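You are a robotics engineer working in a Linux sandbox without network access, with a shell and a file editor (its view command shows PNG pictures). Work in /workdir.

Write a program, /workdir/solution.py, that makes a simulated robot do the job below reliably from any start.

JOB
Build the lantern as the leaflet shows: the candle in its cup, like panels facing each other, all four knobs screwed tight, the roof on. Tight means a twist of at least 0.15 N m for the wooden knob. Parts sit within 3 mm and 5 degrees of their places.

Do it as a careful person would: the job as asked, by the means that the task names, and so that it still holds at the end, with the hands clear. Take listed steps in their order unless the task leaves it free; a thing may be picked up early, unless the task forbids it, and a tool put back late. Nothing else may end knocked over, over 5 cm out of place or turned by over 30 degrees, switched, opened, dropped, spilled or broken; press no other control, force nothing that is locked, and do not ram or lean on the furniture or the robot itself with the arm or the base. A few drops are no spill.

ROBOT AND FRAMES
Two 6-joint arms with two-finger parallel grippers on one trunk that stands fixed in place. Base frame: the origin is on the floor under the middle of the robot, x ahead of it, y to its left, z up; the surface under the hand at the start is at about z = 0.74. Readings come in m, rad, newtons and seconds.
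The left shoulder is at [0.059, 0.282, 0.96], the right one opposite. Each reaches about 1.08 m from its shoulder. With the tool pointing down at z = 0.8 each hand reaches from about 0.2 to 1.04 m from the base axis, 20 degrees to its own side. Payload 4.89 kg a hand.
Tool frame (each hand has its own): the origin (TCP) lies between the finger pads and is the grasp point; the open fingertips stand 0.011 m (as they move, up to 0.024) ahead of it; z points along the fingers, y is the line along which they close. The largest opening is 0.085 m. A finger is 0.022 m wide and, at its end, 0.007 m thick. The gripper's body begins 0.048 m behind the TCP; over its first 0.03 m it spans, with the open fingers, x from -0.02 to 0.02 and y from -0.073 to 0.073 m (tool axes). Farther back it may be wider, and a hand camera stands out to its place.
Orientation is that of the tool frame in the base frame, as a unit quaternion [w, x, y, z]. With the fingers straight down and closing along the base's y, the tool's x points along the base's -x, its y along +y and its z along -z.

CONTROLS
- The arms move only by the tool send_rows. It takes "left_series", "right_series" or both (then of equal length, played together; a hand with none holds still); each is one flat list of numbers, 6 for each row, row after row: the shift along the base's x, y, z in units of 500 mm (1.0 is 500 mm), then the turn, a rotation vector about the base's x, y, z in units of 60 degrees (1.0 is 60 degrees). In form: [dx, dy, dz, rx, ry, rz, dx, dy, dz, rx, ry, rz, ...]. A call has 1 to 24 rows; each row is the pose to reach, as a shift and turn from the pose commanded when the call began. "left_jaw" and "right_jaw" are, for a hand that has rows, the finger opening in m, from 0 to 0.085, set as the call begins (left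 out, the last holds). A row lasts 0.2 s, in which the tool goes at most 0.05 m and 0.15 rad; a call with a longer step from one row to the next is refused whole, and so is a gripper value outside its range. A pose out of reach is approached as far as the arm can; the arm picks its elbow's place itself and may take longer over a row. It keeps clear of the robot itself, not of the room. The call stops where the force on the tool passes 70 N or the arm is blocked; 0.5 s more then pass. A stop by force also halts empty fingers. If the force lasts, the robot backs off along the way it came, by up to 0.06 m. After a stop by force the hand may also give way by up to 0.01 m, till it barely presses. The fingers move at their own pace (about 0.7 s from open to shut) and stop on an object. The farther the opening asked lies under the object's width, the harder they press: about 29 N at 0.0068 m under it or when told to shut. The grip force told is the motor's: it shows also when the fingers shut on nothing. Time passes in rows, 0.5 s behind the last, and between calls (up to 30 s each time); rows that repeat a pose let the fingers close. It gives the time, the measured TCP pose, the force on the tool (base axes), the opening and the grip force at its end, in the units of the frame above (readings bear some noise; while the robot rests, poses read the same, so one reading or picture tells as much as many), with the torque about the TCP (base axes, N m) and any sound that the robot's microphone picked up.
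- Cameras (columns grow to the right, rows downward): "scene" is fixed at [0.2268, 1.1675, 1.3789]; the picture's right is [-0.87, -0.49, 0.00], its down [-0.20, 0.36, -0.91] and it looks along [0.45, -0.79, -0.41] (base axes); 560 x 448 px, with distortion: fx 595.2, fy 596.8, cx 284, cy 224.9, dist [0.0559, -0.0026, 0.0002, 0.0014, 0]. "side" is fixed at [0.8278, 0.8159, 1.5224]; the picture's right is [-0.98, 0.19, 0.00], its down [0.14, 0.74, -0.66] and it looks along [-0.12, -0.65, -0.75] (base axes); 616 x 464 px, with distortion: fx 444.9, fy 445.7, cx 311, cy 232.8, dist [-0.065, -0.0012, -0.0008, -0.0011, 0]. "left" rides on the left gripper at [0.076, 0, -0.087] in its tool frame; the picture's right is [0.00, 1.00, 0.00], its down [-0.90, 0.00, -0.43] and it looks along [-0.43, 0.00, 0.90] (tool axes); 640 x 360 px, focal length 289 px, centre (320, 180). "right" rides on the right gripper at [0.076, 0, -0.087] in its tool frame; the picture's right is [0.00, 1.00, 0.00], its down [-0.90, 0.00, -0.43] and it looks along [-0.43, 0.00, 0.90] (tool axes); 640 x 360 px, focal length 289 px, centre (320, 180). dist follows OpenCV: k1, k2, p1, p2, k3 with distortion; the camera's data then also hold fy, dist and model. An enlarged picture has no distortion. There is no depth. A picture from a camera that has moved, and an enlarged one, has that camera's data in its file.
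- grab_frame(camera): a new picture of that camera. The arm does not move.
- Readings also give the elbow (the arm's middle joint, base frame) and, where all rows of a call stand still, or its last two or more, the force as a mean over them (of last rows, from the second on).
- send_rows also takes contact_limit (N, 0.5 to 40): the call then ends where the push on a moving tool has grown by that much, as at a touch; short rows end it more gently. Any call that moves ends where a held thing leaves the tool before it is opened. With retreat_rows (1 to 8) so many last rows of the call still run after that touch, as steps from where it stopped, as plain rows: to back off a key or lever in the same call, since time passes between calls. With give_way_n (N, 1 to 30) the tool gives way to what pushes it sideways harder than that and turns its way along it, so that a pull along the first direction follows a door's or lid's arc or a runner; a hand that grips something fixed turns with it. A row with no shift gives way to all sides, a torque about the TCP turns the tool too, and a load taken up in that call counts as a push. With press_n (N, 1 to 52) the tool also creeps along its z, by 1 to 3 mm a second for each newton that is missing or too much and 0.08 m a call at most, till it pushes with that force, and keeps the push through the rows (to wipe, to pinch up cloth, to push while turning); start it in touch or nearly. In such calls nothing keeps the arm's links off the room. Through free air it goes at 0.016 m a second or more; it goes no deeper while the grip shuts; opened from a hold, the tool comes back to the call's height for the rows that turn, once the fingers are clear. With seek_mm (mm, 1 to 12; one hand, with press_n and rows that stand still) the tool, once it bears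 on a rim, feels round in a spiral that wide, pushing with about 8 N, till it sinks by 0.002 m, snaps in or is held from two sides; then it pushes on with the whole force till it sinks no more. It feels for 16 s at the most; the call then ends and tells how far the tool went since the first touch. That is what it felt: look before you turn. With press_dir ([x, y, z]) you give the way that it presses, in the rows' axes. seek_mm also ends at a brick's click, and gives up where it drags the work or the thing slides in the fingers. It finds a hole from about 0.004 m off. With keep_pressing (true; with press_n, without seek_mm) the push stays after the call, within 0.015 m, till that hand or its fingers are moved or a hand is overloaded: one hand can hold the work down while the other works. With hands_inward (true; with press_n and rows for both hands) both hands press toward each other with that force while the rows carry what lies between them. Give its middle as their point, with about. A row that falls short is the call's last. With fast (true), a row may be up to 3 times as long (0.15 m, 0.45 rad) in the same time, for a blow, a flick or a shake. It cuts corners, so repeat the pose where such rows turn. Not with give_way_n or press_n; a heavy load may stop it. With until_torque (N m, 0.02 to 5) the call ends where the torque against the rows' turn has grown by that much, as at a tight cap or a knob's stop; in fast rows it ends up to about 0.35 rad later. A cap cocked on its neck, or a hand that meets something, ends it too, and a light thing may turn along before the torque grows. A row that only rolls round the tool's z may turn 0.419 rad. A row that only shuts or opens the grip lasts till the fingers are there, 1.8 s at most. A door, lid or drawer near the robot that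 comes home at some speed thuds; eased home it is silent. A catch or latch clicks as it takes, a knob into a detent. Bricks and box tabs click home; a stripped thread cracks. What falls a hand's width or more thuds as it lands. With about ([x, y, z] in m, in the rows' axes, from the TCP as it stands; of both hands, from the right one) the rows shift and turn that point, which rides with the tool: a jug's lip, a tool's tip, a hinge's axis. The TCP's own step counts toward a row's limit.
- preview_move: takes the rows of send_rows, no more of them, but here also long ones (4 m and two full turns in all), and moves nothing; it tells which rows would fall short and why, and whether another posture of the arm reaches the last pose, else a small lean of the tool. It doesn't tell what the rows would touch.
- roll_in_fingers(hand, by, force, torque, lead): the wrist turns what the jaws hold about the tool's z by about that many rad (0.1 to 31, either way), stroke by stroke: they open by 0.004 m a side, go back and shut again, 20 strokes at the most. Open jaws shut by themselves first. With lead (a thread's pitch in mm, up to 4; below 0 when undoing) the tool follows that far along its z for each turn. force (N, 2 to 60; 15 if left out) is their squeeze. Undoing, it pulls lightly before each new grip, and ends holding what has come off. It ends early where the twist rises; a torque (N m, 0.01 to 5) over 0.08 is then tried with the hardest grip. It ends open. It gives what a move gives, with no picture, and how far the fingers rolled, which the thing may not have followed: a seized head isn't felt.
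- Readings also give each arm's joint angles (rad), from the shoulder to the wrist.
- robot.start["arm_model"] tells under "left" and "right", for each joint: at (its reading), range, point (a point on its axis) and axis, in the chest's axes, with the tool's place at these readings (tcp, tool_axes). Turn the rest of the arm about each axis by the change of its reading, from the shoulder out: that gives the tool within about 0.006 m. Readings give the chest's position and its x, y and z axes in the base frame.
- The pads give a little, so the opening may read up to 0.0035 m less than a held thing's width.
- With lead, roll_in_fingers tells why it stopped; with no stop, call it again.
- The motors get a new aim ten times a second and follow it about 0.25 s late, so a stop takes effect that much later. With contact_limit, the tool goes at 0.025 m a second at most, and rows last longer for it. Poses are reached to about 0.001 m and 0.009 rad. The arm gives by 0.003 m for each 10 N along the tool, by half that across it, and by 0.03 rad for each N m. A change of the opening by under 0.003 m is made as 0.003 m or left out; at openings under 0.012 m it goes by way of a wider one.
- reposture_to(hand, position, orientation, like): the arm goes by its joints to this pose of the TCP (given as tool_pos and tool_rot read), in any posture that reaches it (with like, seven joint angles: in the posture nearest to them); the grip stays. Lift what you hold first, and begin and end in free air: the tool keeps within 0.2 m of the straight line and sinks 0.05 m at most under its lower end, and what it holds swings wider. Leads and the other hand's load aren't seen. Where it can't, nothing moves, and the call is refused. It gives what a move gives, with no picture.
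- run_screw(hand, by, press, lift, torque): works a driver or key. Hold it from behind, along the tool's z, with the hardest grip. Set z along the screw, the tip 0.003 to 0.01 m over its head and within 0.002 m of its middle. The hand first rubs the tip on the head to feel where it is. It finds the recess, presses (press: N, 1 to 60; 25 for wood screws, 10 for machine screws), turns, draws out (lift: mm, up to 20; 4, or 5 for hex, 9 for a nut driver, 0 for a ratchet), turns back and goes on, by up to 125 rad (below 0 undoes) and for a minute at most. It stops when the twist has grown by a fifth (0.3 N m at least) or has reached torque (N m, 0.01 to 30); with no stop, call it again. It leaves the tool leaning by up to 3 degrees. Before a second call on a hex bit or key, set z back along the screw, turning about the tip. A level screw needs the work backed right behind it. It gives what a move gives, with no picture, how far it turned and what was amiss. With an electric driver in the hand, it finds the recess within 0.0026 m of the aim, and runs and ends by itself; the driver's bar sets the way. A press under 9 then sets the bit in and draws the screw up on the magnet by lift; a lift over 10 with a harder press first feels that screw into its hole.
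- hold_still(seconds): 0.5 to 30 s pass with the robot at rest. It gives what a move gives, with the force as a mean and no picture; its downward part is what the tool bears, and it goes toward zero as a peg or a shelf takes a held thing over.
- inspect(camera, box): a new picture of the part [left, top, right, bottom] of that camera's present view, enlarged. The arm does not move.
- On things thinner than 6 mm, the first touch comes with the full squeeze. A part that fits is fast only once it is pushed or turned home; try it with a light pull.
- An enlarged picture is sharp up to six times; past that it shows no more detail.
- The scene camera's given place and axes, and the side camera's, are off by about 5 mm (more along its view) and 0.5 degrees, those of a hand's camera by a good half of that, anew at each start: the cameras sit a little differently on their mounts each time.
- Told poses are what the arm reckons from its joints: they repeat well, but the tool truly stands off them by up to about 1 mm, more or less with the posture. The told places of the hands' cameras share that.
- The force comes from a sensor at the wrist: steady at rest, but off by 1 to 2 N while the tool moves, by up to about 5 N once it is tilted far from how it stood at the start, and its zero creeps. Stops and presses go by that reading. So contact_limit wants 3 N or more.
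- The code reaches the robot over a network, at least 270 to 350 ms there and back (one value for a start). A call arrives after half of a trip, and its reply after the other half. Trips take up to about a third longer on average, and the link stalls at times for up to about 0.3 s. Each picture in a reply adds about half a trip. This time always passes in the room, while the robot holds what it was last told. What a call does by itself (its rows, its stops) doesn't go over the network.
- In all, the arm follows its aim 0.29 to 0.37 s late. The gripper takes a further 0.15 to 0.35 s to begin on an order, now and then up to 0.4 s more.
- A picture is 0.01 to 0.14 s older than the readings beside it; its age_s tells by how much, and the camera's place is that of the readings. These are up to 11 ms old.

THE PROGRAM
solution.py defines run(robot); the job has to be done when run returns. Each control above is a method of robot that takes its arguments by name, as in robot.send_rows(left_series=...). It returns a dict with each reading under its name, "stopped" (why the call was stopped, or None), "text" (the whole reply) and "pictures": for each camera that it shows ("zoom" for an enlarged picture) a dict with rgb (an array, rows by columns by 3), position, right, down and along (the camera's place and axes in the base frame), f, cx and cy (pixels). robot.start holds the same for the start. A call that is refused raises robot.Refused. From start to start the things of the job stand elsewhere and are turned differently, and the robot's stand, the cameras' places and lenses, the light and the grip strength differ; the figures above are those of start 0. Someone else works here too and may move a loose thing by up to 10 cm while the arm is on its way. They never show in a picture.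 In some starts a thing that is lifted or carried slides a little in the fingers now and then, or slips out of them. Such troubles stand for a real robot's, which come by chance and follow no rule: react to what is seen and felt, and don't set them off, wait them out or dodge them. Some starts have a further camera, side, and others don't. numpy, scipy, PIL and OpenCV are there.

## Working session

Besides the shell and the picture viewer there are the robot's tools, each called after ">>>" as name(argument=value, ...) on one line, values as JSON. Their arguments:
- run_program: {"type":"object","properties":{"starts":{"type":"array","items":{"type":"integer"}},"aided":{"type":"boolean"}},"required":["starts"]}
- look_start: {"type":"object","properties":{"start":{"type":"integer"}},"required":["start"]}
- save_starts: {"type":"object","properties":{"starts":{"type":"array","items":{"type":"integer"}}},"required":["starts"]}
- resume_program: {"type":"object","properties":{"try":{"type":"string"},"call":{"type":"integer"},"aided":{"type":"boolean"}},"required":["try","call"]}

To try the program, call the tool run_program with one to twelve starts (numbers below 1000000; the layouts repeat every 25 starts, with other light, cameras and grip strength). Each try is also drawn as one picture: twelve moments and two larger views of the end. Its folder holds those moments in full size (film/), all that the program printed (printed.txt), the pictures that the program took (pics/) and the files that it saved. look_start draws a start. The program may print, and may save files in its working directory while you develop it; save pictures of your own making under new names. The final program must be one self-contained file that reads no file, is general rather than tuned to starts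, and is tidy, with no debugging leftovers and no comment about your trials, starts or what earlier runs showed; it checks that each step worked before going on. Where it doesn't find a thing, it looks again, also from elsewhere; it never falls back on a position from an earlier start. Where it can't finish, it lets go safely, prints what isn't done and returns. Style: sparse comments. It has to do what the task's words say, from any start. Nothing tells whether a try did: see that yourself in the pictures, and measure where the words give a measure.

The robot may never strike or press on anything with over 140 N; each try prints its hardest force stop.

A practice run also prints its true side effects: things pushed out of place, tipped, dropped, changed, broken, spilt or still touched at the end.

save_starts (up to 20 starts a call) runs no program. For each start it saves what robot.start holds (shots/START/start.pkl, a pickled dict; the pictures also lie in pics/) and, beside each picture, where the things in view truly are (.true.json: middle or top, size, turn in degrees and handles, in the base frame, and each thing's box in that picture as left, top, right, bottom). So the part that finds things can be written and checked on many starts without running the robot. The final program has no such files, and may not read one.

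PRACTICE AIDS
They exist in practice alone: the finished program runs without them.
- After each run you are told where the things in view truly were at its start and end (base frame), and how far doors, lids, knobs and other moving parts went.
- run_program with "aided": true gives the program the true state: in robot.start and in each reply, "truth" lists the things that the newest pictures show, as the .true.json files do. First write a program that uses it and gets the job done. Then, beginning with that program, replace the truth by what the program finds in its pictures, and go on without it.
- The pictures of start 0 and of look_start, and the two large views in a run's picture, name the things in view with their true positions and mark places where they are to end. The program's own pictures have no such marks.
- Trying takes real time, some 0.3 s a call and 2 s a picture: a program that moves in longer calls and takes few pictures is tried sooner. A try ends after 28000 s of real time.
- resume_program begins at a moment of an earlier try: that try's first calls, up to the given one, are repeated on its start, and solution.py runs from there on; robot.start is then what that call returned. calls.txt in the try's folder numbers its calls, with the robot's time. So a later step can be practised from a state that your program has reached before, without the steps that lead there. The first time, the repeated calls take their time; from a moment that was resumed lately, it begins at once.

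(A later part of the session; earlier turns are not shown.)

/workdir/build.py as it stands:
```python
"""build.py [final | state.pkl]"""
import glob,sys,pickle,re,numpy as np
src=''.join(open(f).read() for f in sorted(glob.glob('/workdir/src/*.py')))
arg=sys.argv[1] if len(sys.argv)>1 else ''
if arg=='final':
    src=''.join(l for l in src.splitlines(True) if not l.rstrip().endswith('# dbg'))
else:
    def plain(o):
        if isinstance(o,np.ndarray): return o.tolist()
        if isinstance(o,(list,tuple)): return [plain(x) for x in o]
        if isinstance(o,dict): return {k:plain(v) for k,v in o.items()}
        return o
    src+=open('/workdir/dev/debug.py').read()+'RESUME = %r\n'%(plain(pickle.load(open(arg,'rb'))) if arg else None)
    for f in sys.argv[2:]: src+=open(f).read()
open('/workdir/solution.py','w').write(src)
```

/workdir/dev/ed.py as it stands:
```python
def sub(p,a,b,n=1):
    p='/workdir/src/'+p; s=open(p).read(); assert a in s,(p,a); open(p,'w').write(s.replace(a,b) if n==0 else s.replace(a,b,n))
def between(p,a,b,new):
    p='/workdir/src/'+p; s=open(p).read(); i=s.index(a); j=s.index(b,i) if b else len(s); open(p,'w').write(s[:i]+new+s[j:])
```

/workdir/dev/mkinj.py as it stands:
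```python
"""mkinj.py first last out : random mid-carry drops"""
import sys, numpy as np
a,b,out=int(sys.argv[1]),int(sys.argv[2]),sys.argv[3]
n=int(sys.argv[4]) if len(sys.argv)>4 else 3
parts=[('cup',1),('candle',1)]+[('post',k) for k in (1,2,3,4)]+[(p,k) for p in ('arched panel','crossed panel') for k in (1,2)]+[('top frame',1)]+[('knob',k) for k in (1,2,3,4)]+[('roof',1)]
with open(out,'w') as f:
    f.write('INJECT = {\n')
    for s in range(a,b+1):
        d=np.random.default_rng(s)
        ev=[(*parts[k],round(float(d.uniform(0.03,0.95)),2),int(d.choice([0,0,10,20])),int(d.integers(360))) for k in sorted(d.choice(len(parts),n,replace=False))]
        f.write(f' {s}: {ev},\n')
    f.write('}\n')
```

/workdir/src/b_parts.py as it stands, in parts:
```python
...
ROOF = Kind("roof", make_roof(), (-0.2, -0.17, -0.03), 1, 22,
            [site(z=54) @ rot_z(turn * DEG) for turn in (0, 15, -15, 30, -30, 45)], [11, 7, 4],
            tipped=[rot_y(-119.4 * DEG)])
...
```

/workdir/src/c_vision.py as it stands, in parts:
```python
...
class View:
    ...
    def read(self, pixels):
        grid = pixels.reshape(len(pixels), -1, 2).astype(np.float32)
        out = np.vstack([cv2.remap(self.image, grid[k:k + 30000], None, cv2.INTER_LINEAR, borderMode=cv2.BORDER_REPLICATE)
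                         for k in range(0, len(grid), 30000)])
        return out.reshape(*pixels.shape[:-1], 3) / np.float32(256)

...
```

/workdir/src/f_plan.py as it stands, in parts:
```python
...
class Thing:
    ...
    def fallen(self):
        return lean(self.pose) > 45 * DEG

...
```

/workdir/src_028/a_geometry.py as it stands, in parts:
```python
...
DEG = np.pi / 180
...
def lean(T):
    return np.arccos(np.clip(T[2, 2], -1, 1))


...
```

```bash
cd /workdir && (N=2 timeout 560 python3 dev/mockfall.py 3 7 > /tmp/r1.txt 2>&1 & N=2 timeout 560 python3 dev/mockfall.py 11 16 > /tmp/r2.txt 2>&1; wait); cat /tmp/r1.txt /tmp/r2.txt | grep -c " ok"; cat /tmp/r1.txt /tmp/r2.txt | grep -v " ok" | cut -c1-200;  cat /tmp/r1.txt /tmp/r2.txt | grep -E "roof|panel 1" | cut -c1-200
```

```text
64
3 roof 0 (834.8 -157.0 778.5|14.9 t119.4) dir 15 room 37 reach 0.82 FAIL no way is clear to move the roof moves 0 cpu 24
3 roof 0 (842.5 -322.1 778.5|-167.7 t119.4) dir -168 room 160 reach 0.79 FAIL no way is clear to move the roof moves 0 cpu 35
7 roof 0 (683.7 -193.7 778.5|-19.8 t119.4) dir -20 room 17 reach 0.66 FAIL no way is clear to move the roof moves 0 cpu 34
7 roof 0 (1023.5 -528.2 778.5|-44.5 t119.4) dir -44 room 167 reach 0.97 FAIL no way is clear to move the roof moves 0 cpu 8
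11 roof 0 (901.1 -286.5 778.5|138.2 t119.4) dir 138 room 79 reach 0.85 FAIL no way is clear to move the roof moves 0 cpu 44
11 roof 0 (854.6 -91.9 778.5|-109.0 t119.4) dir -109 room 34 reach 0.86 FAIL no way is clear to move the roof moves 0 cpu 58
16 roof 0 (853.2 -331.2 778.5|158.8 t119.4) dir 159 room 163 reach 0.80 FAIL no way is clear to move the roof moves 0 cpu 36
16 roof 0 (868.5 -396.6 778.5|177.4 t119.4) dir 177 room 237 reach 0.81 FAIL no way is clear to move the roof moves 0 cpu 19
3 arched panel 1 (716.0 194.7 786.5|-23.7 t90.0) dir 156 room 5 reach 0.69 ok moves 2 cpu 1
3 arched panel 1 (596.2 150.7 786.5|151.8 t90.0) dir -28 room 9 reach 0.60 ok moves 2 cpu 2
3 crossed panel 1 (873.8 89.6 786.5|-17.1 t90.0) dir 163 room 27 reach 0.88 ok moves 3 cpu 5
3 crossed panel 1 (894.6 112.2 786.5|-6.4 t90.0) dir 174 room 32 reach 0.89 ok moves 2 cpu 2
3 roof 0 (834.8 -157.0 778.5|14.9 t119.4) dir 15 room 37 reach 0.82 FAIL no way is clear to move the roof moves 0 cpu 24
3 roof 0 (842.5 -322.1 778.5|-167.7 t119.4) dir -168 room 160 reach 0.79 FAIL no way is clear to move the roof moves 0 cpu 35
7 arched panel 1 (731.9 30.6 786.5|164.3 t90.0) dir -16 room 2 reach 0.78 ok moves 3 cpu 3
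7 arched panel 1 (707.5 125.5 786.5|47.2 t90.0) dir -133 room 8 reach 0.71 ok moves 2 cpu 2
7 crossed panel 1 (634.1 132.1 786.5|75.2 t90.0) dir -105 room 31 reach 0.64 ok moves 2 cpu 2
7 crossed panel 1 (814.1 -49.6 786.5|-129.1 t90.0) dir 51 room 16 reach 0.84 ok moves 2 cpu 2
7 roof 0 (683.7 -193.7 778.5|-19.8 t119.4) dir -20 room 17 reach 0.66 FAIL no way is clear to move the roof moves 0 cpu 34
7 roof 0 (1023.5 -528.2 778.5|-44.5 t119.4) dir -44 room 167 reach 0.97 FAIL no way is clear to move the roof moves 0 cpu 8
11 arched panel 1 (681.6 147.9 786.5|57.2 t90.0) dir -123 room 20 reach 0.68 ok moves 2 cpu 1
11 arched panel 1 (641.0 127.5 786.5|-176.0 t90.0) dir 4 room 3 reach 0.65 ok moves 2 cpu 1
11 crossed panel 1 (667.9 336.3 786.5|122.7 t90.0) dir -57 room 13 reach 0.61 ok moves 2 cpu 2
11 crossed panel 1 (843.8 81.1 786.5|-176.8 t90.0) dir 3 room 48 reach 0.85 ok moves 2 cpu 3
11 roof 0 (901.1 -286.5 778.5|138.2 t119.4) dir 138 room 79 reach 0.85 FAIL no way is clear to move the roof moves 0 cpu 44
11 roof 0 (854.6 -91.9 778.5|-109.0 t119.4) dir -109 room 34 reach 0.86 FAIL no way is clear to move the roof moves 0 cpu 58
16 arched panel 1 (845.4 225.2 786.5|20.9 t90.0) dir -159 room 31 reach 0.81 ok moves 2 cpu 2
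16 arched panel 1 (573.6 45.9 786.5|-157.7 t90.0) dir 22 room 10 reach 0.64 ok moves 2 cpu 2
16 crossed panel 1 (693.1 272.3 786.5|102.5 t90.0) dir -77 room 30 reach 0.65 ok moves 2 cpu 2
16 crossed panel 1 (706.4 251.7 786.5|154.6 t90.0) dir -25 room 18 reach 0.67 ok moves 2 cpu 1
16 roof 0 (853.2 -331.2 778.5|158.8 t119.4) dir 159 room 163 reach 0.80 FAIL no way is clear to move the roof moves 0 cpu 36
16 roof 0 (868.5 -396.6 778.5|177.4 t119.4) dir 177 room 237 reach 0.81 FAIL no way is clear to move the roof moves 0 cpu 19
```

```bash
cd /workdir && python3 - <<'E'
exec(open('dev/ed.py').read())
sub('b_parts.py','(0, 15, -15, 30, -30, 45)], [11, 7, 4],','(0, 15, -15, 30, -30, 45)], [11, 7, 4, 1.5],')
E
(ONLY=roof N=3 timeout 560 python3 dev/mockfall.py 3 7 > /tmp/r1.txt 2>&1 & ONLY=roof N=3 timeout 560 python3 dev/mockfall.py 11 16 > /tmp/r2.txt 2>&1; wait); cat /tmp/r1.txt /tmp/r2.txt | cut -c1-200
```

```text
3 roof 0 (725.6 -388.5 778.5|-146.1 t119.4) dir -146 room 226 reach 0.67 ok moves 2 cpu 2
3 roof 0 (708.9 -257.2 778.5|-139.1 t119.4) dir -139 room 101 reach 0.67 ok moves 2 cpu 2
3 roof 0 (792.0 -325.0 778.5|85.5 t119.4) dir 85 room 126 reach 0.74 ok moves 3 cpu 6
7 roof 0 (869.8 -194.4 778.5|-72.0 t119.4) dir -72 room 54 reach 0.84 ok moves 2 cpu 2
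7 roof 0 (989.0 -329.6 778.5|1.5 t119.4) dir 2 room 32 reach 0.93 FAIL no way is clear to move the roof moves 0 cpu 16
7 roof 0 (836.4 -262.3 778.5|175.8 t119.4) dir 176 room 46 reach 0.79 ok moves 3 cpu 5
11 roof 0 (1037.1 -330.9 778.5|-126.8 t119.4) dir -127 room 83 reach 0.98 ok moves 2 cpu 2
11 roof 0 (891.8 -243.0 778.5|-130.4 t119.4) dir -130 room 80 reach 0.85 ok moves 2 cpu 2
11 roof 0 (800.5 -112.9 778.5|17.6 t119.4) dir 18 room 24 reach 0.80 FAIL no way is clear to move the roof moves 0 cpu 40
16 roof 0 (815.6 -128.1 778.5|43.6 t119.4) dir 44 room 34 reach 0.81 FAIL no way is clear to move the roof moves 0 cpu 86
16 roof 0 (897.5 -460.8 778.5|70.3 t119.4) dir 70 room 289 reach 0.84 ok moves 3 cpu 6
16 roof 0 (786.3 -388.9 778.5|58.7 t119.4) dir 59 room 200 reach 0.73 ok moves 2 cpu 2
```

```bash
cd /workdir && cp -r src src_031 && python3 dev/mkinj.py 86 95 exp/inj4.py 3 && cat exp/inj4.py && python3 build.py '' exp/inj4.py
```

```text
INJECT = {
 86: [('post', 1, 0.37, 10, 14), ('crossed panel', 2, 0.76, 0, 22), ('knob', 3, 0.15, 20, 299)],
 87: [('cup', 1, 0.47, 0, 143), ('crossed panel', 1, 0.2, 0, 242), ('knob', 4, 0.49, 10, 299)],
 88: [('post', 2, 0.66, 10, 178), ('arched panel', 2, 0.14, 10, 269), ('roof', 1, 0.32, 0, 148)],
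 89: [('post', 3, 0.05, 10, 264), ('crossed panel', 1, 0.86, 10, 61), ('knob', 2, 0.64, 20, 296)],
 90: [('candle', 1, 0.41, 10, 189), ('post', 4, 0.15, 10, 171), ('crossed panel', 2, 0.82, 10, 352)],
 91: [('post', 3, 0.3, 20, 181), ('post', 4, 0.86, 20, 299), ('top frame', 1, 0.85, 0, 155)],
 92: [('arched panel', 1, 0.34, 0, 227), ('crossed panel', 2, 0.82, 0, 90), ('roof', 1, 0.03, 0, 181)],
 93: [('top frame', 1, 0.43, 0, 332), ('knob', 3, 0.08, 10, 92), ('knob', 4, 0.44, 20, 167)],
 94: [('cup', 1, 0.07, 10, 39), ('post', 2, 0.27, 0, 259), ('roof', 1, 0.85, 10, 148)],
 95: [('cup', 1, 0.38, 0, 155), ('arched panel', 1, 0.47, 0, 70), ('crossed panel', 1, 0.75, 0, 127)],
}
```

>>> run_program(starts=[86,87,88,89,90,91,92,93,94,95])

```text
start 86: the program ran to its end; ended at 1734 s after 653 calls; force stops 0; side effects: ln post0 on the floor; picture: runs/031_start86/film.png
truly, at the start (base frame, m): lantern base middle [0.927, 0.02, 0.815], turned -76.0 degrees; candle cup middle [0.665, -0.333, 0.749], turned 140.0 degrees; flameless candle middle [0.769, -0.13, 0.778], turned -143.0 degrees; corner post middle [0.793, 0.352, 0.795], turned -74.0 degrees; corner post middle [0.923, 0.37, 0.795], turned -66.0 degrees; corner post middle [0.869, 0.346, 0.795], turned -115.0 degrees; corner post middle [0.825, 0.401, 0.795], turned -69.0 degrees; arched panel middle [0.762, 0.215, 0.799], turned -90.0 degrees; crossed panel middle [0.804, 0.215, 0.799], turned -90.0 degrees; arched panel middle [0.846, 0.215, 0.799], turned -90.0 degrees; crossed panel middle [0.888, 0.215, 0.799], turned -90.0 degrees; top frame middle [0.977, -0.3, 0.746], turned -6.0 degrees; lantern roof middle [0.971, -0.491, 0.771], turned 120.0 degrees; wooden knob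 middle [1.001, -0.164, 0.753], turned 79.0 degrees; wooden knob middle [0.879, -0.16, 0.753], turned -42.0 degrees; wooden knob middle [0.672, -0.114, 0.753], turned 173.0 degrees
truly, at the end (base frame, m): lantern base middle [0.714, 0.018, 0.815], turned -43.0 degrees; candle cup middle [0.714, 0.018, 0.771], turned 143.0 degrees; flameless candle middle [0.714, 0.018, 0.804], turned -126.0 degrees; corner post middle [0.294, 0.499, 0.012], turned -36.0 degrees; corner post middle [0.711, 0.095, 0.817], turned -132.0 degrees; corner post middle [0.639, 0.015, 0.817], turned -132.0 degrees; corner post middle [0.718, -0.058, 0.817], turned -132.0 degrees; arched panel middle [0.762, 0.215, 0.799], turned -90.0 degrees; crossed panel middle [0.804, 0.215, 0.799], turned -90.0 degrees; arched panel middle [0.846, 0.215, 0.799], turned -90.0 degrees; crossed panel middle [0.888, 0.215, 0.799], turned -90.0 degrees; top frame middle [0.977, -0.3, 0.746], turned -6.0 degrees; lantern roof middle [0.971, -0.491, 0.771], turned 120.0 degrees; wooden knob middle [1.001, -0.164, 0.753], turned 79.0 degrees; wooden knob middle [0.879, -0.16, 0.753], turned -42.0 degrees; wooden knob middle [0.672, -0.114, 0.753], turned 173.0 degrees
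Setback: the post slipped out of the fingers
Not found yet: post
Not found yet: post
Not found yet: post
Setback: no post is found
Not found yet: post
Not found yet: post
Setback: no way is clear to move the post
Setback: no way is clear to move the post
Not found yet: post
Setback: the post is not where it was
Setback: no way is clear to move the post
Not found yet: post
Setback: no way is clear to move the post
Not done - post: not built in (1); arched panel: not built in (2); crossed panel: not built in (2); top frame: not built in (1); knob: not built in (4); roof: not built in (1)

start 87: the program ran to its end; ended at 1124 s after 469 calls; force stops 0; side effects: none; picture: runs/031_start87/film.png
truly, at the start (base frame, m): lantern base middle [0.883, -0.054, 0.815], turned -74.0 degrees; candle cup middle [1.055, -0.376, 0.749], turned 50.0 degrees; flameless candle middle [0.834, -0.479, 0.778], turned 152.0 degrees; corner post middle [0.861, 0.284, 0.795], turned -75.0 degrees; corner post middle [0.766, 0.275, 0.795], turned -107.0 degrees; corner post middle [0.988, 0.311, 0.795], turned -84.0 degrees; corner post middle [0.86, 0.362, 0.795], turned -86.0 degrees; arched panel middle [0.812, 0.165, 0.799], turned -90.0 degrees; crossed panel middle [0.854, 0.165, 0.799], turned -90.0 degrees; arched panel middle [0.896, 0.165, 0.799], turned -90.0 degrees; crossed panel middle [0.938, 0.165, 0.799], turned -90.0 degrees; top frame middle [0.867, -0.253, 0.746], turned -85.0 degrees; lantern roof middle [0.963, -0.491, 0.771], turned -152.0 degrees; wooden knob middle [0.675, -0.266, 0.753], turned 28.0 degrees; wooden knob middle [0.7, -0.049, 0.753], turned 73.0 degrees; wooden knob middle [0.745, -0.257, 0.753], turned 169.0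 degrees
truly, at the end (base frame, m): lantern base middle [0.721, -0.018, 0.815], turned -96.0 degrees; candle cup middle [0.721, -0.018, 0.771], turned 9.0 degrees; flameless candle middle [0.722, -0.017, 0.804], turned -169.0 degrees; corner post middle [0.661, -0.066, 0.817], turned -96.0 degrees; corner post middle [0.781, 0.03, 0.817], turned -96.0 degrees; corner post middle [0.769, -0.078, 0.817], turned -96.0 degrees; corner post middle [0.673, 0.041, 0.817], turned -96.0 degrees; arched panel middle [0.812, 0.165, 0.799], turned -90.0 degrees; crossed panel middle [0.854, 0.165, 0.799], turned -90.0 degrees; arched panel middle [0.896, 0.165, 0.799], turned -90.0 degrees; crossed panel middle [0.938, 0.165, 0.799], turned -90.0 degrees; top frame middle [0.867, -0.253, 0.746], turned -85.0 degrees; lantern roof middle [0.963, -0.491, 0.771], turned -152.0 degrees; wooden knob middle [0.675, -0.266, 0.753], turned 28.0 degrees; wooden knob middle [0.705, 0.165, 0.753], turned 53.0 degrees; wooden knob middle [0.745, -0.257, 0.753], turned 169.0 degrees
Setback: the cup slipped out of the fingers
Setback: can't multiply sequence by non-int of type 'numpy.bool'
Setback: can't multiply sequence by non-int of type 'numpy.bool'
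Setback: can't multiply sequence by non-int of type 'numpy.bool'
Setback: can't multiply sequence by non-int of type 'numpy.bool'
Setback: can't multiply sequence by non-int of type 'numpy.bool'
Setback: can't multiply sequence by non-int of type 'numpy.bool'
Not done - arched panel: not built in (2); crossed panel: not built in (2); top frame: not built in (1); knob: not built in (4); roof: not built in (1)

start 88: the program ran to its end; ended at 1335 s after 604 calls; force stops 0; side effects: none; picture: runs/031_start88/film.png
truly, at the start (base frame, m): lantern base middle [0.688, 0.037, 0.815], turned 168.0 degrees; candle cup middle [0.688, -0.236, 0.749], turned 74.0 degrees; flameless candle middle [0.743, -0.145, 0.778], turned -115.0 degrees; corner post middle [0.701, 0.312, 0.795], turned -112.0 degrees; corner post middle [0.775, 0.315, 0.795], turned -55.0 degrees; corner post middle [0.89, 0.355, 0.795], turned -115.0 degrees; corner post middle [0.996, 0.333, 0.795], turned -83.0 degrees; arched panel middle [0.762, 0.215, 0.799], turned -90.0 degrees; crossed panel middle [0.804, 0.215, 0.799], turned -90.0 degrees; arched panel middle [0.846, 0.215, 0.799], turned -90.0 degrees; crossed panel middle [0.888, 0.215, 0.799], turned -90.0 degrees; top frame middle [0.894, 0.022, 0.746], turned 21.0 degrees; lantern roof middle [0.661, -0.38, 0.771], turned 7.0 degrees; wooden knob middle [0.961, -0.369, 0.753], turned -29.0 degrees; wooden knob middle [0.912, -0.21, 0.753], turned -69.0 degrees; wooden knob middle [0.756, -0.361, 0.753], turned 13.0 degrees
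truly, at the end (base frame, m): lantern base middle [0.687, 0.04, 0.815], turned 166.0 degrees; candle cup middle [0.687, 0.041, 0.771], turned 60.0 degrees; flameless candle middle [0.686, 0.041, 0.804], turned -83.0 degrees; corner post middle [0.753, 0.08, 0.817], turned -104.0 degrees; corner post middle [0.647, 0.106, 0.817], turned 167.0 degrees; corner post middle [0.726, -0.025, 0.817], turned -104.0 degrees; corner post middle [0.622, 0.001, 0.817], turned -104.0 degrees; arched panel middle [0.762, 0.215, 0.799], turned -90.0 degrees; crossed panel middle [0.804, 0.215, 0.799], turned -90.0 degrees; arched panel middle [0.846, 0.215, 0.799], turned -90.0 degrees; crossed panel middle [0.888, 0.215, 0.799], turned -90.0 degrees; top frame middle [0.894, 0.022, 0.746], turned 21.0 degrees; lantern roof middle [0.661, -0.38, 0.771], turned 7.0 degrees; wooden knob middle [0.961, -0.369, 0.753], turned -29.0 degrees; wooden knob middle [0.912, -0.21, 0.753], turned -69.0 degrees; wooden knob middle [0.756, -0.361, 0.753], turned 13.0 degrees
Setback: the post slipped out of the fingers
Setback: can't multiply sequence by non-int of type 'numpy.bool'
Setback: can't multiply sequence by non-int of type 'numpy.bool'
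Setback: can't multiply sequence by non-int of type 'numpy.bool'
Setback: can't multiply sequence by non-int of type 'numpy.bool'
Setback: can't multiply sequence by non-int of type 'numpy.bool'
Setback: can't multiply sequence by non-int of type 'numpy.bool'
Not done - arched panel: not built in (2); crossed panel: not built in (2); top frame: not built in (1); knob: not built in (4); roof: not built in (1)

start 89: the program ran to its end; ended at 1215 s after 532 calls; force stops 0; side effects: none; picture: runs/031_start89/film.png
truly, at the start (base frame, m): lantern base middle [0.835, -0.017, 0.815], turned 89.0 degrees; candle cup middle [0.987, -0.021, 0.749], turned -25.0 degrees; flameless candle middle [0.671, -0.176, 0.778], turned -165.0 degrees; corner post middle [0.782, 0.271, 0.795], turned -76.0 degrees; corner post middle [0.935, 0.412, 0.795], turned -118.0 degrees; corner post middle [1.034, 0.316, 0.795], turned -84.0 degrees; corner post middle [0.837, 0.341, 0.795], turned -63.0 degrees; arched panel middle [0.812, 0.165, 0.799], turned -90.0 degrees; crossed panel middle [0.854, 0.165, 0.799], turned -90.0 degrees; arched panel middle [0.896, 0.165, 0.799], turned -90.0 degrees; crossed panel middle [0.938, 0.165, 0.799], turned -90.0 degrees; top frame middle [0.846, -0.216, 0.746], turned -80.0 degrees; lantern roof middle [1.104, -0.421, 0.771], turned -2.0 degrees; wooden knob middle [0.947, -0.479, 0.753], turned -29.0 degrees; wooden knob middle [0.743, -0.396, 0.753], turned -37.0 degrees; wooden knob middle [0.825, -0.449, 0.753], turned 83.0 degrees
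truly, at the end (base frame, m): lantern base middle [0.721, 0.005, 0.815], turned 69.0 degrees; candle cup middle [0.721, 0.005, 0.771], turned -34.0 degrees; flameless candle middle [0.721, 0.005, 0.804], turned -141.0 degrees; corner post middle [0.79, 0.037, 0.817], turned -111.0 degrees; corner post middle [0.652, -0.027, 0.817], turned -20.0 degrees; corner post middle [0.752, -0.064, 0.817], turned -110.0 degrees; corner post middle [0.689, 0.075, 0.817], turned -111.0 degrees; arched panel middle [0.812, 0.165, 0.799], turned -90.0 degrees; crossed panel middle [0.854, 0.165, 0.799], turned -90.0 degrees; arched panel middle [0.896, 0.165, 0.799], turned -90.0 degrees; crossed panel middle [0.938, 0.165, 0.799], turned -90.0 degrees; top frame middle [0.846, -0.216, 0.746], turned -80.0 degrees; lantern roof middle [1.104, -0.421, 0.771], turned -2.0 degrees; wooden knob middle [0.947, -0.479, 0.753], turned -29.0 degrees; wooden knob middle [0.743, -0.396, 0.753], turned -37.0 degrees; wooden knob middle [0.825, -0.449, 0.753], turned 83.0 degrees
Setback: the cup is not where it was
Setback: the post slipped out of the fingers
Setback: can't multiply sequence by non-int of type 'numpy.bool'
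Setback: can't multiply sequence by non-int of type 'numpy.bool'
Setback: can't multiply sequence by non-int of type 'numpy.bool'
Setback: can't multiply sequence by non-int of type 'numpy.bool'
Setback: can't multiply sequence by non-int of type 'numpy.bool'
Setback: can't multiply sequence by non-int of type 'numpy.bool'
Not done - arched panel: not built in (2); crossed panel: not built in (2); top frame: not built in (1); knob: not built in (4); roof: not built in (1)

start 90: the program ran to its end; ended at 1283 s after 548 calls; force stops 0; side effects: none; picture: runs/031_start90/film.png
truly, at the start (base frame, m): lantern base middle [0.925, 0.001, 0.815], turned 175.0 degrees; candle cup middle [0.716, 0.102, 0.749], turned -79.0 degrees; flameless candle middle [0.72, -0.086, 0.778], turned -178.0 degrees; corner post middle [0.684, 0.272, 0.795], turned -125.0 degrees; corner post middle [0.911, 0.471, 0.795], turned -56.0 degrees; corner post middle [0.929, 0.335, 0.795], turned -67.0 degrees; corner post middle [0.856, 0.362, 0.795], turned -110.0 degrees; arched panel middle [0.762, 0.215, 0.799], turned -90.0 degrees; crossed panel middle [0.804, 0.215, 0.799], turned -90.0 degrees; arched panel middle [0.846, 0.215, 0.799], turned -90.0 degrees; crossed panel middle [0.888, 0.215, 0.799], turned -90.0 degrees; top frame middle [0.86, -0.189, 0.746], turned -99.0 degrees; lantern roof middle [0.831, -0.493, 0.771], turned 50.0 degrees; wooden knob middle [0.895, -0.337, 0.753], turned -90.0 degrees; wooden knob middle [0.831, -0.324, 0.753], turned 113.0 degrees; wooden knob middle [0.777, -0.357, 0.753], turned 158.0 degrees
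truly, at the end (base frame, m): lantern base middle [0.725, 0.034, 0.815], turned -171.0 degrees; candle cup middle [0.725, 0.034, 0.771], turned -98.0 degrees; flameless candle middle [0.725, 0.034, 0.804], turned -108.0 degrees; corner post middle [0.77, 0.096, 0.817], turned -81.0 degrees; corner post middle [0.679, -0.027, 0.817], turned -81.0 degrees; corner post middle [0.787, -0.011, 0.817], turned -171.0 degrees; corner post middle [0.663, 0.079, 0.817], turned -171.0 degrees; arched panel middle [0.762, 0.215, 0.799], turned -90.0 degrees; crossed panel middle [0.804, 0.214, 0.799], turned -90.0 degrees; arched panel middle [0.846, 0.215, 0.799], turned -90.0 degrees; crossed panel middle [0.888, 0.215, 0.799], turned -90.0 degrees; top frame middle [0.86, -0.189, 0.746], turned -99.0 degrees; lantern roof middle [0.831, -0.493, 0.771], turned 50.0 degrees; wooden knob middle [0.895, -0.337, 0.753], turned -90.0 degrees; wooden knob middle [0.831, -0.324, 0.753], turned 113.0 degrees; wooden knob middle [0.777, -0.357, 0.753], turned 158.0 degrees
Setback: the candle slipped out of the fingers
Setback: the post slipped out of the fingers
Setback: can't multiply sequence by non-int of type 'numpy.bool'
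Setback: can't multiply sequence by non-int of type 'numpy.bool'
Setback: can't multiply sequence by non-int of type 'numpy.bool'
Setback: can't multiply sequence by non-int of type 'numpy.bool'
Setback: can't multiply sequence by non-int of type 'numpy.bool'
Setback: can't multiply sequence by non-int of type 'numpy.bool'
Not done - arched panel: not built in (2); crossed panel: not built in (2); top frame: not built in (1); knob: not built in (4); roof: not built in (1)

start 91: the program ran to its end; ended at 2279 s after 1005 calls; force stops 0; side effects: none; picture: runs/031_start91/film.png
truly, at the start (base frame, m): lantern base middle [0.896, 0.128, 0.815], turned -149.0 degrees; candle cup middle [0.692, 0.177, 0.749], turned -15.0 degrees; flameless candle middle [0.727, -0.041, 0.778], turned -164.0 degrees; corner post middle [0.689, 0.372, 0.795], turned -113.0 degrees; corner post middle [0.719, 0.54, 0.795], turned -76.0 degrees; corner post middle [0.977, 0.309, 0.795], turned -93.0 degrees; corner post middle [0.986, 0.436, 0.795], turned -121.0 degrees; arched panel middle [0.762, 0.315, 0.799], turned -90.0 degrees; crossed panel middle [0.804, 0.315, 0.799], turned -90.0 degrees; arched panel middle [0.846, 0.315, 0.799], turned -90.0 degrees; crossed panel middle [0.888, 0.315, 0.799], turned -90.0 degrees; top frame middle [0.682, -0.327, 0.746], turned 82.0 degrees; lantern roof middle [0.877, -0.423, 0.771], turned -81.0 degrees; wooden knob middle [0.91, -0.115, 0.753], turned 149.0 degrees; wooden knob middle [0.733, 0.024, 0.753], turned -160.0 degrees; wooden knob middle [0.743, -0.203, 0.753], turned 130.0 degrees
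truly, at the end (base frame, m): lantern base middle [0.736, 0.012, 0.815], turned -150.0 degrees; candle cup middle [0.736, 0.012, 0.771], turned -46.0 degrees; flameless candle middle [0.737, 0.013, 0.804], turned 150.0 degrees; corner post middle [0.715, -0.062, 0.817], turned -150.0 degrees; corner post middle [0.662, 0.032, 0.817], turned -150.0 degrees; corner post middle [0.756, 0.086, 0.817], turned -60.0 degrees; corner post middle [0.809, -0.008, 0.817], turned 119.0 degrees; arched panel middle [0.762, 0.315, 0.799], turned -90.0 degrees; crossed panel middle [0.804, 0.315, 0.799], turned -90.0 degrees; arched panel middle [0.846, 0.315, 0.799], turned -90.0 degrees; crossed panel middle [0.888, 0.315, 0.799], turned -90.0 degrees; top frame middle [0.682, -0.327, 0.746], turned 82.0 degrees; lantern roof middle [0.877, -0.423, 0.771], turned -81.0 degrees; wooden knob middle [0.91, -0.115, 0.753], turned 149.0 degrees; wooden knob middle [0.646, -0.105, 0.753], turned -143.0 degrees; wooden knob middle [0.743, -0.203, 0.753], turned 130.0 degrees
Setback: the post slipped out of the fingers
Setback: the post slipped out of the fingers
Setback: the post does not go in
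Setback: can't multiply sequence by non-int of type 'numpy.bool'
Setback: can't multiply sequence by non-int of type 'numpy.bool'
Setback: can't multiply sequence by non-int of type 'numpy.bool'
Setback: can't multiply sequence by non-int of type 'numpy.bool'
Setback: can't multiply sequence by non-int of type 'numpy.bool'
Setback: can't multiply sequence by non-int of type 'numpy.bool'
Not done - arched panel: not built in (2); crossed panel: not built in (2); top frame: not built in (1); knob: not built in (4); roof: not built in (1)

start 92: the program ran to its end; ended at 907 s after 392 calls; force stops 0; side effects: none; picture: runs/031_start92/film.png
truly, at the start (base frame, m): lantern base middle [0.858, 0.046, 0.815], turned 111.0 degrees; candle cup middle [0.759, -0.127, 0.749], turned -85.0 degrees; flameless candle middle [0.763, -0.347, 0.778], turned 105.0 degrees; corner post middle [0.688, 0.272, 0.795], turned -73.0 degrees; corner post middle [0.722, 0.369, 0.795], turned -57.0 degrees; corner post middle [0.895, 0.364, 0.795], turned -80.0 degrees; corner post middle [0.955, 0.317, 0.795], turned -67.0 degrees; arched panel middle [0.762, 0.215, 0.799], turned -90.0 degrees; crossed panel middle [0.804, 0.215, 0.799], turned -90.0 degrees; arched panel middle [0.846, 0.215, 0.799], turned -90.0 degrees; crossed panel middle [0.888, 0.215, 0.799], turned -90.0 degrees; top frame middle [0.924, -0.234, 0.746], turned -79.0 degrees; lantern roof middle [1.006, -0.391, 0.771], turned 179.0 degrees; wooden knob middle [0.645, 0.123, 0.753], turned -180.0 degrees; wooden knob middle [0.653, -0.22, 0.753], turned -24.0 degrees; wooden knob middle [0.712, -0.198, 0.753], turned -44.0 degrees
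truly, at the end (base frame, m): lantern base middle [0.711, 0.011, 0.815], turned 111.0 degrees; candle cup middle [0.712, 0.011, 0.771], turned -94.0 degrees; flameless candle middle [0.713, 0.011, 0.804], turned 127.0 degrees; corner post middle [0.742, 0.081, 0.817], turned -68.0 degrees; corner post middle [0.68, -0.059, 0.817], turned -159.0 degrees; corner post middle [0.641, 0.041, 0.817], turned 21.0 degrees; corner post middle [0.781, -0.019, 0.817], turned -68.0 degrees; arched panel middle [0.762, 0.215, 0.799], turned -90.0 degrees; crossed panel middle [0.804, 0.215, 0.799], turned -90.0 degrees; arched panel middle [0.846, 0.215, 0.799], turned -90.0 degrees; crossed panel middle [0.888, 0.215, 0.799], turned -90.0 degrees; top frame middle [0.924, -0.234, 0.746], turned -79.0 degrees; lantern roof middle [1.006, -0.391, 0.771], turned 179.0 degrees; wooden knob middle [0.645, 0.123, 0.753], turned -180.0 degrees; wooden knob middle [0.653, -0.22, 0.753], turned -24.0 degrees; wooden knob middle [0.712, -0.198, 0.753], turned -44.0 degrees
Setback: can't multiply sequence by non-int of type 'numpy.bool'
Setback: can't multiply sequence by non-int of type 'numpy.bool'
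Setback: can't multiply sequence by non-int of type 'numpy.bool'
Setback: can't multiply sequence by non-int of type 'numpy.bool'
Setback: can't multiply sequence by non-int of type 'numpy.bool'
Setback: can't multiply sequence by non-int of type 'numpy.bool'
Not done - arched panel: not built in (2); crossed panel: not built in (2); top frame: not built in (1); knob: not built in (4); roof: not built in (1)

start 93: the program ran to its end; ended at 1005 s after 442 calls; force stops 0; side effects: none; picture: runs/031_start93/film.png
truly, at the start (base frame, m): lantern base middle [0.951, 0.083, 0.815], turned 110.0 degrees; candle cup middle [0.737, -0.163, 0.749], turned -174.0 degrees; flameless candle middle [0.771, -0.275, 0.778], turned 102.0 degrees; corner post middle [0.741, 0.343, 0.795], turned -111.0 degrees; corner post middle [0.747, 0.47, 0.795], turned -81.0 degrees; corner post middle [0.996, 0.358, 0.795], turned -117.0 degrees; corner post middle [0.821, 0.478, 0.795], turned -90.0 degrees; arched panel middle [0.812, 0.265, 0.799], turned -90.0 degrees; crossed panel middle [0.854, 0.265, 0.799], turned -90.0 degrees; arched panel middle [0.896, 0.265, 0.799], turned -90.0 degrees; crossed panel middle [0.938, 0.265, 0.799], turned -90.0 degrees; top frame middle [0.92, -0.158, 0.746], turned -86.0 degrees; lantern roof middle [0.962, -0.348, 0.771], turned -170.0 degrees; wooden knob middle [0.783, 0.108, 0.753], turned 167.0 degrees; wooden knob middle [0.729, -0.053, 0.753], turned -133.0 degrees; wooden knob middle [0.82, -0.477, 0.753], turned -82.0 degrees
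truly, at the end (base frame, m): lantern base middle [0.738, 0.004, 0.815], turned 156.0 degrees; candle cup middle [0.739, 0.005, 0.771], turned -168.0 degrees; flameless candle middle [0.739, 0.006, 0.804], turned 108.0 degrees; corner post middle [0.667, -0.024, 0.817], turned -114.0 degrees; corner post middle [0.711, 0.075, 0.817], turned -114.0 degrees; corner post middle [0.766, -0.067, 0.817], turned -114.0 degrees; corner post middle [0.81, 0.032, 0.817], turned -114.0 degrees; arched panel middle [0.812, 0.265, 0.799], turned -90.0 degrees; crossed panel middle [0.854, 0.265, 0.799], turned -90.0 degrees; arched panel middle [0.896, 0.265, 0.799], turned -90.0 degrees; crossed panel middle [0.938, 0.265, 0.799], turned -90.0 degrees; top frame middle [0.92, -0.158, 0.746], turned -86.0 degrees; lantern roof middle [0.962, -0.348, 0.771], turned -170.0 degrees; wooden knob middle [0.705, 0.225, 0.753], turned -158.0 degrees; wooden knob middle [0.69, -0.225, 0.753], turned -158.0 degrees; wooden knob middle [0.82, -0.477, 0.753], turned -82.0 degrees
Setback: can't multiply sequence by non-int of type 'numpy.bool'
Setback: can't multiply sequence by non-int of type 'numpy.bool'
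Setback: can't multiply sequence by non-int of type 'numpy.bool'
Setback: can't multiply sequence by non-int of type 'numpy.bool'
Setback: can't multiply sequence by non-int of type 'numpy.bool'
Setback: can't multiply sequence by non-int of type 'numpy.bool'
Not done - arched panel: not built in (2); crossed panel: not built in (2); top frame: not built in (1); knob: not built in (4); roof: not built in (1)

start 94: the program ran to its end; ended at 1391 s after 562 calls; force stops 0; side effects: none; picture: runs/031_start94/film.png
truly, at the start (base frame, m): lantern base middle [0.742, 0.049, 0.815], turned -112.0 degrees; candle cup middle [0.866, -0.322, 0.749], turned -26.0 degrees; flameless candle middle [0.666, -0.264, 0.778], turned 153.0 degrees; corner post middle [0.731, 0.336, 0.795], turned -83.0 degrees; corner post middle [0.776, 0.362, 0.795], turned -61.0 degrees; corner post middle [0.856, 0.31, 0.795], turned -72.0 degrees; corner post middle [0.882, 0.427, 0.795], turned -66.0 degrees; arched panel middle [0.762, 0.215, 0.799], turned -90.0 degrees; crossed panel middle [0.804, 0.215, 0.799], turned -90.0 degrees; arched panel middle [0.846, 0.215, 0.799], turned -90.0 degrees; crossed panel middle [0.888, 0.215, 0.799], turned -90.0 degrees; top frame middle [0.806, -0.165, 0.746], turned 174.0 degrees; lantern roof middle [1.079, -0.357, 0.771], turned -145.0 degrees; wooden knob middle [0.738, -0.349, 0.753], turned -111.0 degrees; wooden knob middle [0.647, -0.401, 0.753], turned 81.0 degrees; wooden knob middle [0.987, -0.257, 0.753], turned -37.0 degrees
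truly, at the end (base frame, m): lantern base middle [0.687, 0.046, 0.815], turned -121.0 degrees; candle cup middle [0.687, 0.045, 0.771], turned 47.0 degrees; flameless candle middle [0.688, 0.044, 0.804], turned -179.0 degrees; corner post middle [0.705, -0.029, 0.817], turned -121.0 degrees; corner post middle [0.612, 0.027, 0.817], turned -121.0 degrees; corner post middle [0.761, 0.064, 0.817], turned -121.0 degrees; corner post middle [0.668, 0.12, 0.817], turned -121.0 degrees; arched panel middle [0.762, 0.215, 0.799], turned -90.0 degrees; crossed panel middle [0.804, 0.215, 0.799], turned -90.0 degrees; arched panel middle [0.846, 0.215, 0.799], turned -90.0 degrees; crossed panel middle [0.888, 0.215, 0.799], turned -90.0 degrees; top frame middle [0.806, -0.165, 0.746], turned 174.0 degrees; lantern roof middle [1.079, -0.357, 0.771], turned -145.0 degrees; wooden knob middle [0.738, -0.349, 0.753], turned -111.0 degrees; wooden knob middle [0.647, -0.401, 0.753], turned 81.0 degrees; wooden knob middle [0.987, -0.257, 0.753], turned -37.0 degrees
Setback: the cup slipped out of the fingers
Setback: the post slipped out of the fingers
Setback: the post slipped out of the fingers
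Setback: can't multiply sequence by non-int of type 'numpy.bool'
Setback: can't multiply sequence by non-int of type 'numpy.bool'
Setback: can't multiply sequence by non-int of type 'numpy.bool'
Setback: can't multiply sequence by non-int of type 'numpy.bool'
Setback: can't multiply sequence by non-int of type 'numpy.bool'
Setback: can't multiply sequence by non-int of type 'numpy.bool'
Not done - arched panel: not built in (2); crossed panel: not built in (2); top frame: not built in (1); knob: not built in (4); roof: not built in (1)

start 95: the program ran to its end; ended at 1110 s after 478 calls; force stops 0; side effects: none; picture: runs/031_start95/film.png
truly, at the start (base frame, m): lantern base middle [0.719, 0.071, 0.815], turned 179.0 degrees; candle cup middle [0.965, -0.139, 0.749], turned 134.0 degrees; flameless candle middle [1.042, -0.354, 0.778], turned -49.0 degrees; corner post middle [0.688, 0.318, 0.795], turned -70.0 degrees; corner post middle [0.733, 0.452, 0.795], turned -73.0 degrees; corner post middle [0.822, 0.424, 0.795], turned -123.0 degrees; corner post middle [0.871, 0.465, 0.795], turned -85.0 degrees; arched panel middle [0.762, 0.265, 0.799], turned -90.0 degrees; crossed panel middle [0.804, 0.265, 0.799], turned -90.0 degrees; arched panel middle [0.846, 0.265, 0.799], turned -90.0 degrees; crossed panel middle [0.888, 0.265, 0.799], turned -90.0 degrees; top frame middle [0.921, 0.099, 0.746], turned -60.0 degrees; lantern roof middle [0.857, -0.128, 0.771], turned 19.0 degrees; wooden knob middle [0.891, -0.353, 0.753], turned 94.0 degrees; wooden knob middle [0.894, -0.489, 0.753], turned 91.0 degrees; wooden knob middle [0.686, -0.314, 0.753], turned 142.0 degrees
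truly, at the end (base frame, m): lantern base middle [0.694, 0.046, 0.815], turned 180.0 degrees; candle cup middle [0.694, 0.046, 0.771], turned 136.0 degrees; flameless candle middle [0.694, 0.046, 0.804], turned -25.0 degrees; corner post middle [0.749, 0.1, 0.817], turned -91.0 degrees; corner post middle [0.64, 0.1, 0.817], turned -91.0 degrees; corner post middle [0.748, -0.009, 0.817], turned 180.0 degrees; corner post middle [0.639, -0.008, 0.817], turned -90.0 degrees; arched panel middle [0.762, 0.265, 0.799], turned -90.0 degrees; crossed panel middle [0.804, 0.265, 0.799], turned -90.0 degrees; arched panel middle [0.846, 0.265, 0.799], turned -90.0 degrees; crossed panel middle [0.888, 0.265, 0.799], turned -90.0 degrees; top frame middle [0.921, 0.099, 0.746], turned -60.0 degrees; lantern roof middle [0.857, -0.128, 0.771], turned 19.0 degrees; wooden knob middle [0.891, -0.353, 0.753], turned 94.0 degrees; wooden knob middle [0.894, -0.489, 0.753], turned 91.0 degrees; wooden knob middle [0.686, -0.314, 0.753], turned 142.0 degrees
Setback: the cup slipped out of the fingers
Setback: the candle is not where it was
Setback: can't multiply sequence by non-int of type 'numpy.bool'
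Setback: can't multiply sequence by non-int of type 'numpy.bool'
Setback: can't multiply sequence by non-int of type 'numpy.bool'
Setback: can't multiply sequence by non-int of type 'numpy.bool'
Setback: can't multiply sequence by non-int of type 'numpy.bool'
Setback: can't multiply sequence by non-int of type 'numpy.bool'
Not done - arched panel: not built in (2); crossed panel: not built in (2); top frame: not built in (1); knob: not built in (4); roof: not built in (1)
```

```bash
cd /workdir && python3 - <<'E'
exec(open('dev/ed.py').read())
sub('f_plan.py','return lean(self.pose) > 45 * DEG','return bool(lean(self.pose) > 45 * DEG)')
E
grep -n -E "\] \* \(|\] \* [a-z]" src/*.py | cut -c1-170; python3 sm.py 031 | grep -v -E "Traceback|TypeError" | cut -c1-420
```

```text
src/a_geometry.py:165:        return edges[edge, 0] + shares[:, None] * spans[edge], (spans / norm(spans)[:, None])[edge]
src/b_parts.py:153:        self.upright = [(np.eye(4), shape.period)] * (role is None)
src/c_vision.py:111:        grid = (pixels[:, None, None] + steps[:, None, None] * normals[:, None, None]
src/c_vision.py:112:                + np.arange(-2, 3)[:, None] * tangents[:, None, None])
src/c_vision.py:148:    for other, P in in_line(eye, apply(T, shape.middle), shape.radius, others + [(view.fingers, view.tool)] * (shape is not PADS)):
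src/c_vision.py:187:    return (ticks[:, None, None] * np.asarray(a) + ticks[:, None] * np.asarray(b)).reshape(-1, 3)
src/c_vision.py:212:        slope = np.c_[self.normals, -(self.normals * q[:, :2]).sum(1) / q[:, 2]] * self.view.f / q[:, 2:]
src/d_search.py:171:            fits += [fit] * bool(lowest(shape, fit.pose) > TABLE - 5 * MM)
src/e_arm.py:27:        x, z, position = (T[..., :3, k] * self.mirror for k in (0, 2, 3))
src/f_plan.py:35:        return [(self.end_for_end(), 2 * DEG)] * (self.kind is ARCHED and self.fallen)
src/f_plan.py:75:              + distance[..., None] * heading_vector(facing + bearing))
src/f_plan.py:171:        shapes = [(gripper(round(max(opening, 0) / MM)), np.eye(4))] + [load] * bool(load)
src/f_plan.py:176:            noise = dice.normal(size=(2, 6)) * [0.025, 0.025, 0.01, 0.2, 0.2, 0.2] * (attempt > 3)
src/g_job.py:163:        ways = [(form, form.tipped) for form in fallen_forms(kind)] + [(kind, kind.upright)] * (kind in PANELS)
src/g_job.py:331:        poses = [thing.pose] + [thing.end_for_end()] * (thing.kind in REVERSIBLE)
031_start86  B B B |#73 cup+ |#93 cand+ |#110 post
   !!#121 the post slipped out of the fingers c<0.45 1.51 1.40|-0.10 -0.26 -0.00> q 0.20 0.20 c<-1.57 2.95 -1.51|0.24 -0.38 0.60> q 0.19 0.19 c<-3.19 -0.22 -0.07|-0.26 -0.03 -1.39> q 0.19 0.19 c<2.54 -0.12 -2.09|0.22 0.36 1.46> q 0.19 0.18 c<-1.11 -0.26 -0.38|-0.77 -0.18 2.21> q 0.21 0.21 c<-2.47 -2.35 0.03|-0.03 -0.70 1.61> q 0.25 0.24 c<0.36 2.72 1.72|-0.28 0.35 0.63> q 0.17 0.16 c<1.38 1.51 -1.62|0.22 0.24 -1.63> 
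   !!#297 no post is found c<1.91 0.93 -1.84|-0.11 0.53 0.93> q 0.20 0.19 c<1.48 -0.03 -0.75|-0.32 -0.01 -4.97> q 0.19 0.18 c<1.99 0.70 0.48|0.36 -0.13 -2.25> q 0.18 0.16 |#412 post
   !!#412 no way is clear to move the post c<2.23 0.64 -0.57|0.02 -0.26 0.87> q 0.19 0.20 |#450 post
   !!#450 no way is clear to move the post c<1.15 0.62 -1.39|-0.03 0.11 -3.27> q 0.19 0.19 c<2.18 1.10 0.71|0.55 -0.49 -0.59> q 0.20 0.20 |#526 post
   !!#530 the post is not where it was c<2.49 -0.89 1.38|0.72 0.06 -2.70> q 0.19 0.19 |#570 post
   !!#570 no way is clear to move the post c<1.51 0.93 -1.71|0.19 0.07 -3.52> q 0.19 0.18 c<1.95 4.02 0.35|0.48 0.05 2.50> q 0.18 0.16 |#646 post
   !!#649 no way is clear to move the post
031_start87  B B B B |#88 cup
   !!#98 the cup slipped out of the fingers |#136 cup+ |#156 cand+ |#176 post++ |#196 post++ |#216 post++ |#235 post++ |#254 arch
031_start88  |#42 cup+ |#59 cand+ |#78 post++ |#98 post
   !!#108 the post slipped out of the fingers c<2.82 3.23 1.37|0.24 0.12 -2.39> q 0.23 0.23 c<2.04 -1.13 -0.25|0.58 0.29 -2.65> q 0.19 0.18 c<0.53 2.78 0.05|0.05 0.54 -2.04> q 0.17 0.17 |#145 post |#161 post..+.............+.............+.............+........+ |#349 post++ |#368 post++ |#389 arch
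031_start89  B B |#63 cup
   !!#67 the cup is not where it was |#107 cup+ |#124 cand+ |#143 post++ |#162 post++ |#183 post
   !!#194 the post slipped out of the fingers c<-1.49 0.22 -1.61|-0.21 -0.30 1.59> q 0.16 0.16 c<1.40 0.65 0.18|0.09 -0.36 1.81> q 0.15 0.16 |#231 post |#249 post+.........+ |#296 post++ |#317 arch
031_start90  B B B B |#87 cup+ |#105 cand
   !!#115 the candle slipped out of the fingers c<1.91 0.89 -0.08|0.00 0.16 -0.00> q 0.27 0.26 |#153 cand |#168 cand+ |#187 post++ |#208 post++ |#228 post++ |#248 post
   !!#257 the post slipped out of the fingers c<-1.61 2.31 0.94|0.04 0.07 -0.94> q 0.25 0.24 |#294 post |#313 post++ |#333 arch
031_start91  B B B B B |#102 cup+ |#120 cand g<-1.96 0.55 5.73|-0.25 -5.50 -0.01> q 0.56 0.56+ c<0.98 -0.17 2.31|-0.05 0.09 -0.00> q 0.59 0.48 |#140 post++ |#161 post++ |#182 post
   !!#191 the post slipped out of the fingers c<1.22 -2.32 -0.68|-0.09 -0.08 -0.20> q 0.16 0.16 c<0.90 -0.67 -2.15|-0.15 0.18 -0.01> q 0.16 0.16 |#228 post
   !!#240 the post slipped out of the fingers c<2.49 -1.13 -0.12|-0.09 -0.01 -3.26> q 0.15 0.15 c<1.27 -1.65 0.60|0.09 0.20 4.13> q 0.15 0.15 |#277 post |#295 post+....+ |#326 post |#341 post...+.............+.............+................+.............+...........+..........
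   !!#629 the post does not go in |#675 post+..............+..........+...+ |#789 arch
031_start92  B B |#63 cup+ |#80 cand+ |#99 post++ |#118 post++ |#137 post++ |#156 post++ |#177 arch
031_start93  B B B B B |#104 cup+ |#123 cand+ |#142 post++ |#164 post++ |#184 post++ |#205 post++ |#227 arch
031_start94  B |#53 cup
   !!#63 the cup slipped out of the fingers |#101 cup+ |#119 cand+ |#137 post++ |#157 post
   !!#166 the post slipped out of the fingers c<-2.81 0.34 0.90|0.03 0.40 0.51> q 0.17 0.17 c<3.50 -1.03 0.08|0.43 0.06 4.45> q 0.22 0.23 c<1.64 0.46 -0.44|0.24 0.54 1.36> q 0.17 0.16 |#203 post |#220 post++ |#241 post [#248 'heard: thud', 'stopped in row 22 (left hand): the held thing left the tool; the commanded pose is now the measured one'
   !!#248 the post slipped out of the fingers c<-1.18 0.24 -0.08|-0.18 0.11 0.16> q 0.17 0.18 c<3.12 0.25 -0.74|-0.18 -0.21 -1.60> q 0.16 0.16 |#285 post |#304 post+.+ |#328 post++ |#347 arch
031_start95  B |#53 cup
   !!#64 the cup slipped out of the fingers |#102 cup+ |#118 cand
   !!#120 the candle is not where it was |#160 cand+ |#180 post++ |#201 post++ |#221 post++ |#241 post++ |#263 arch
```

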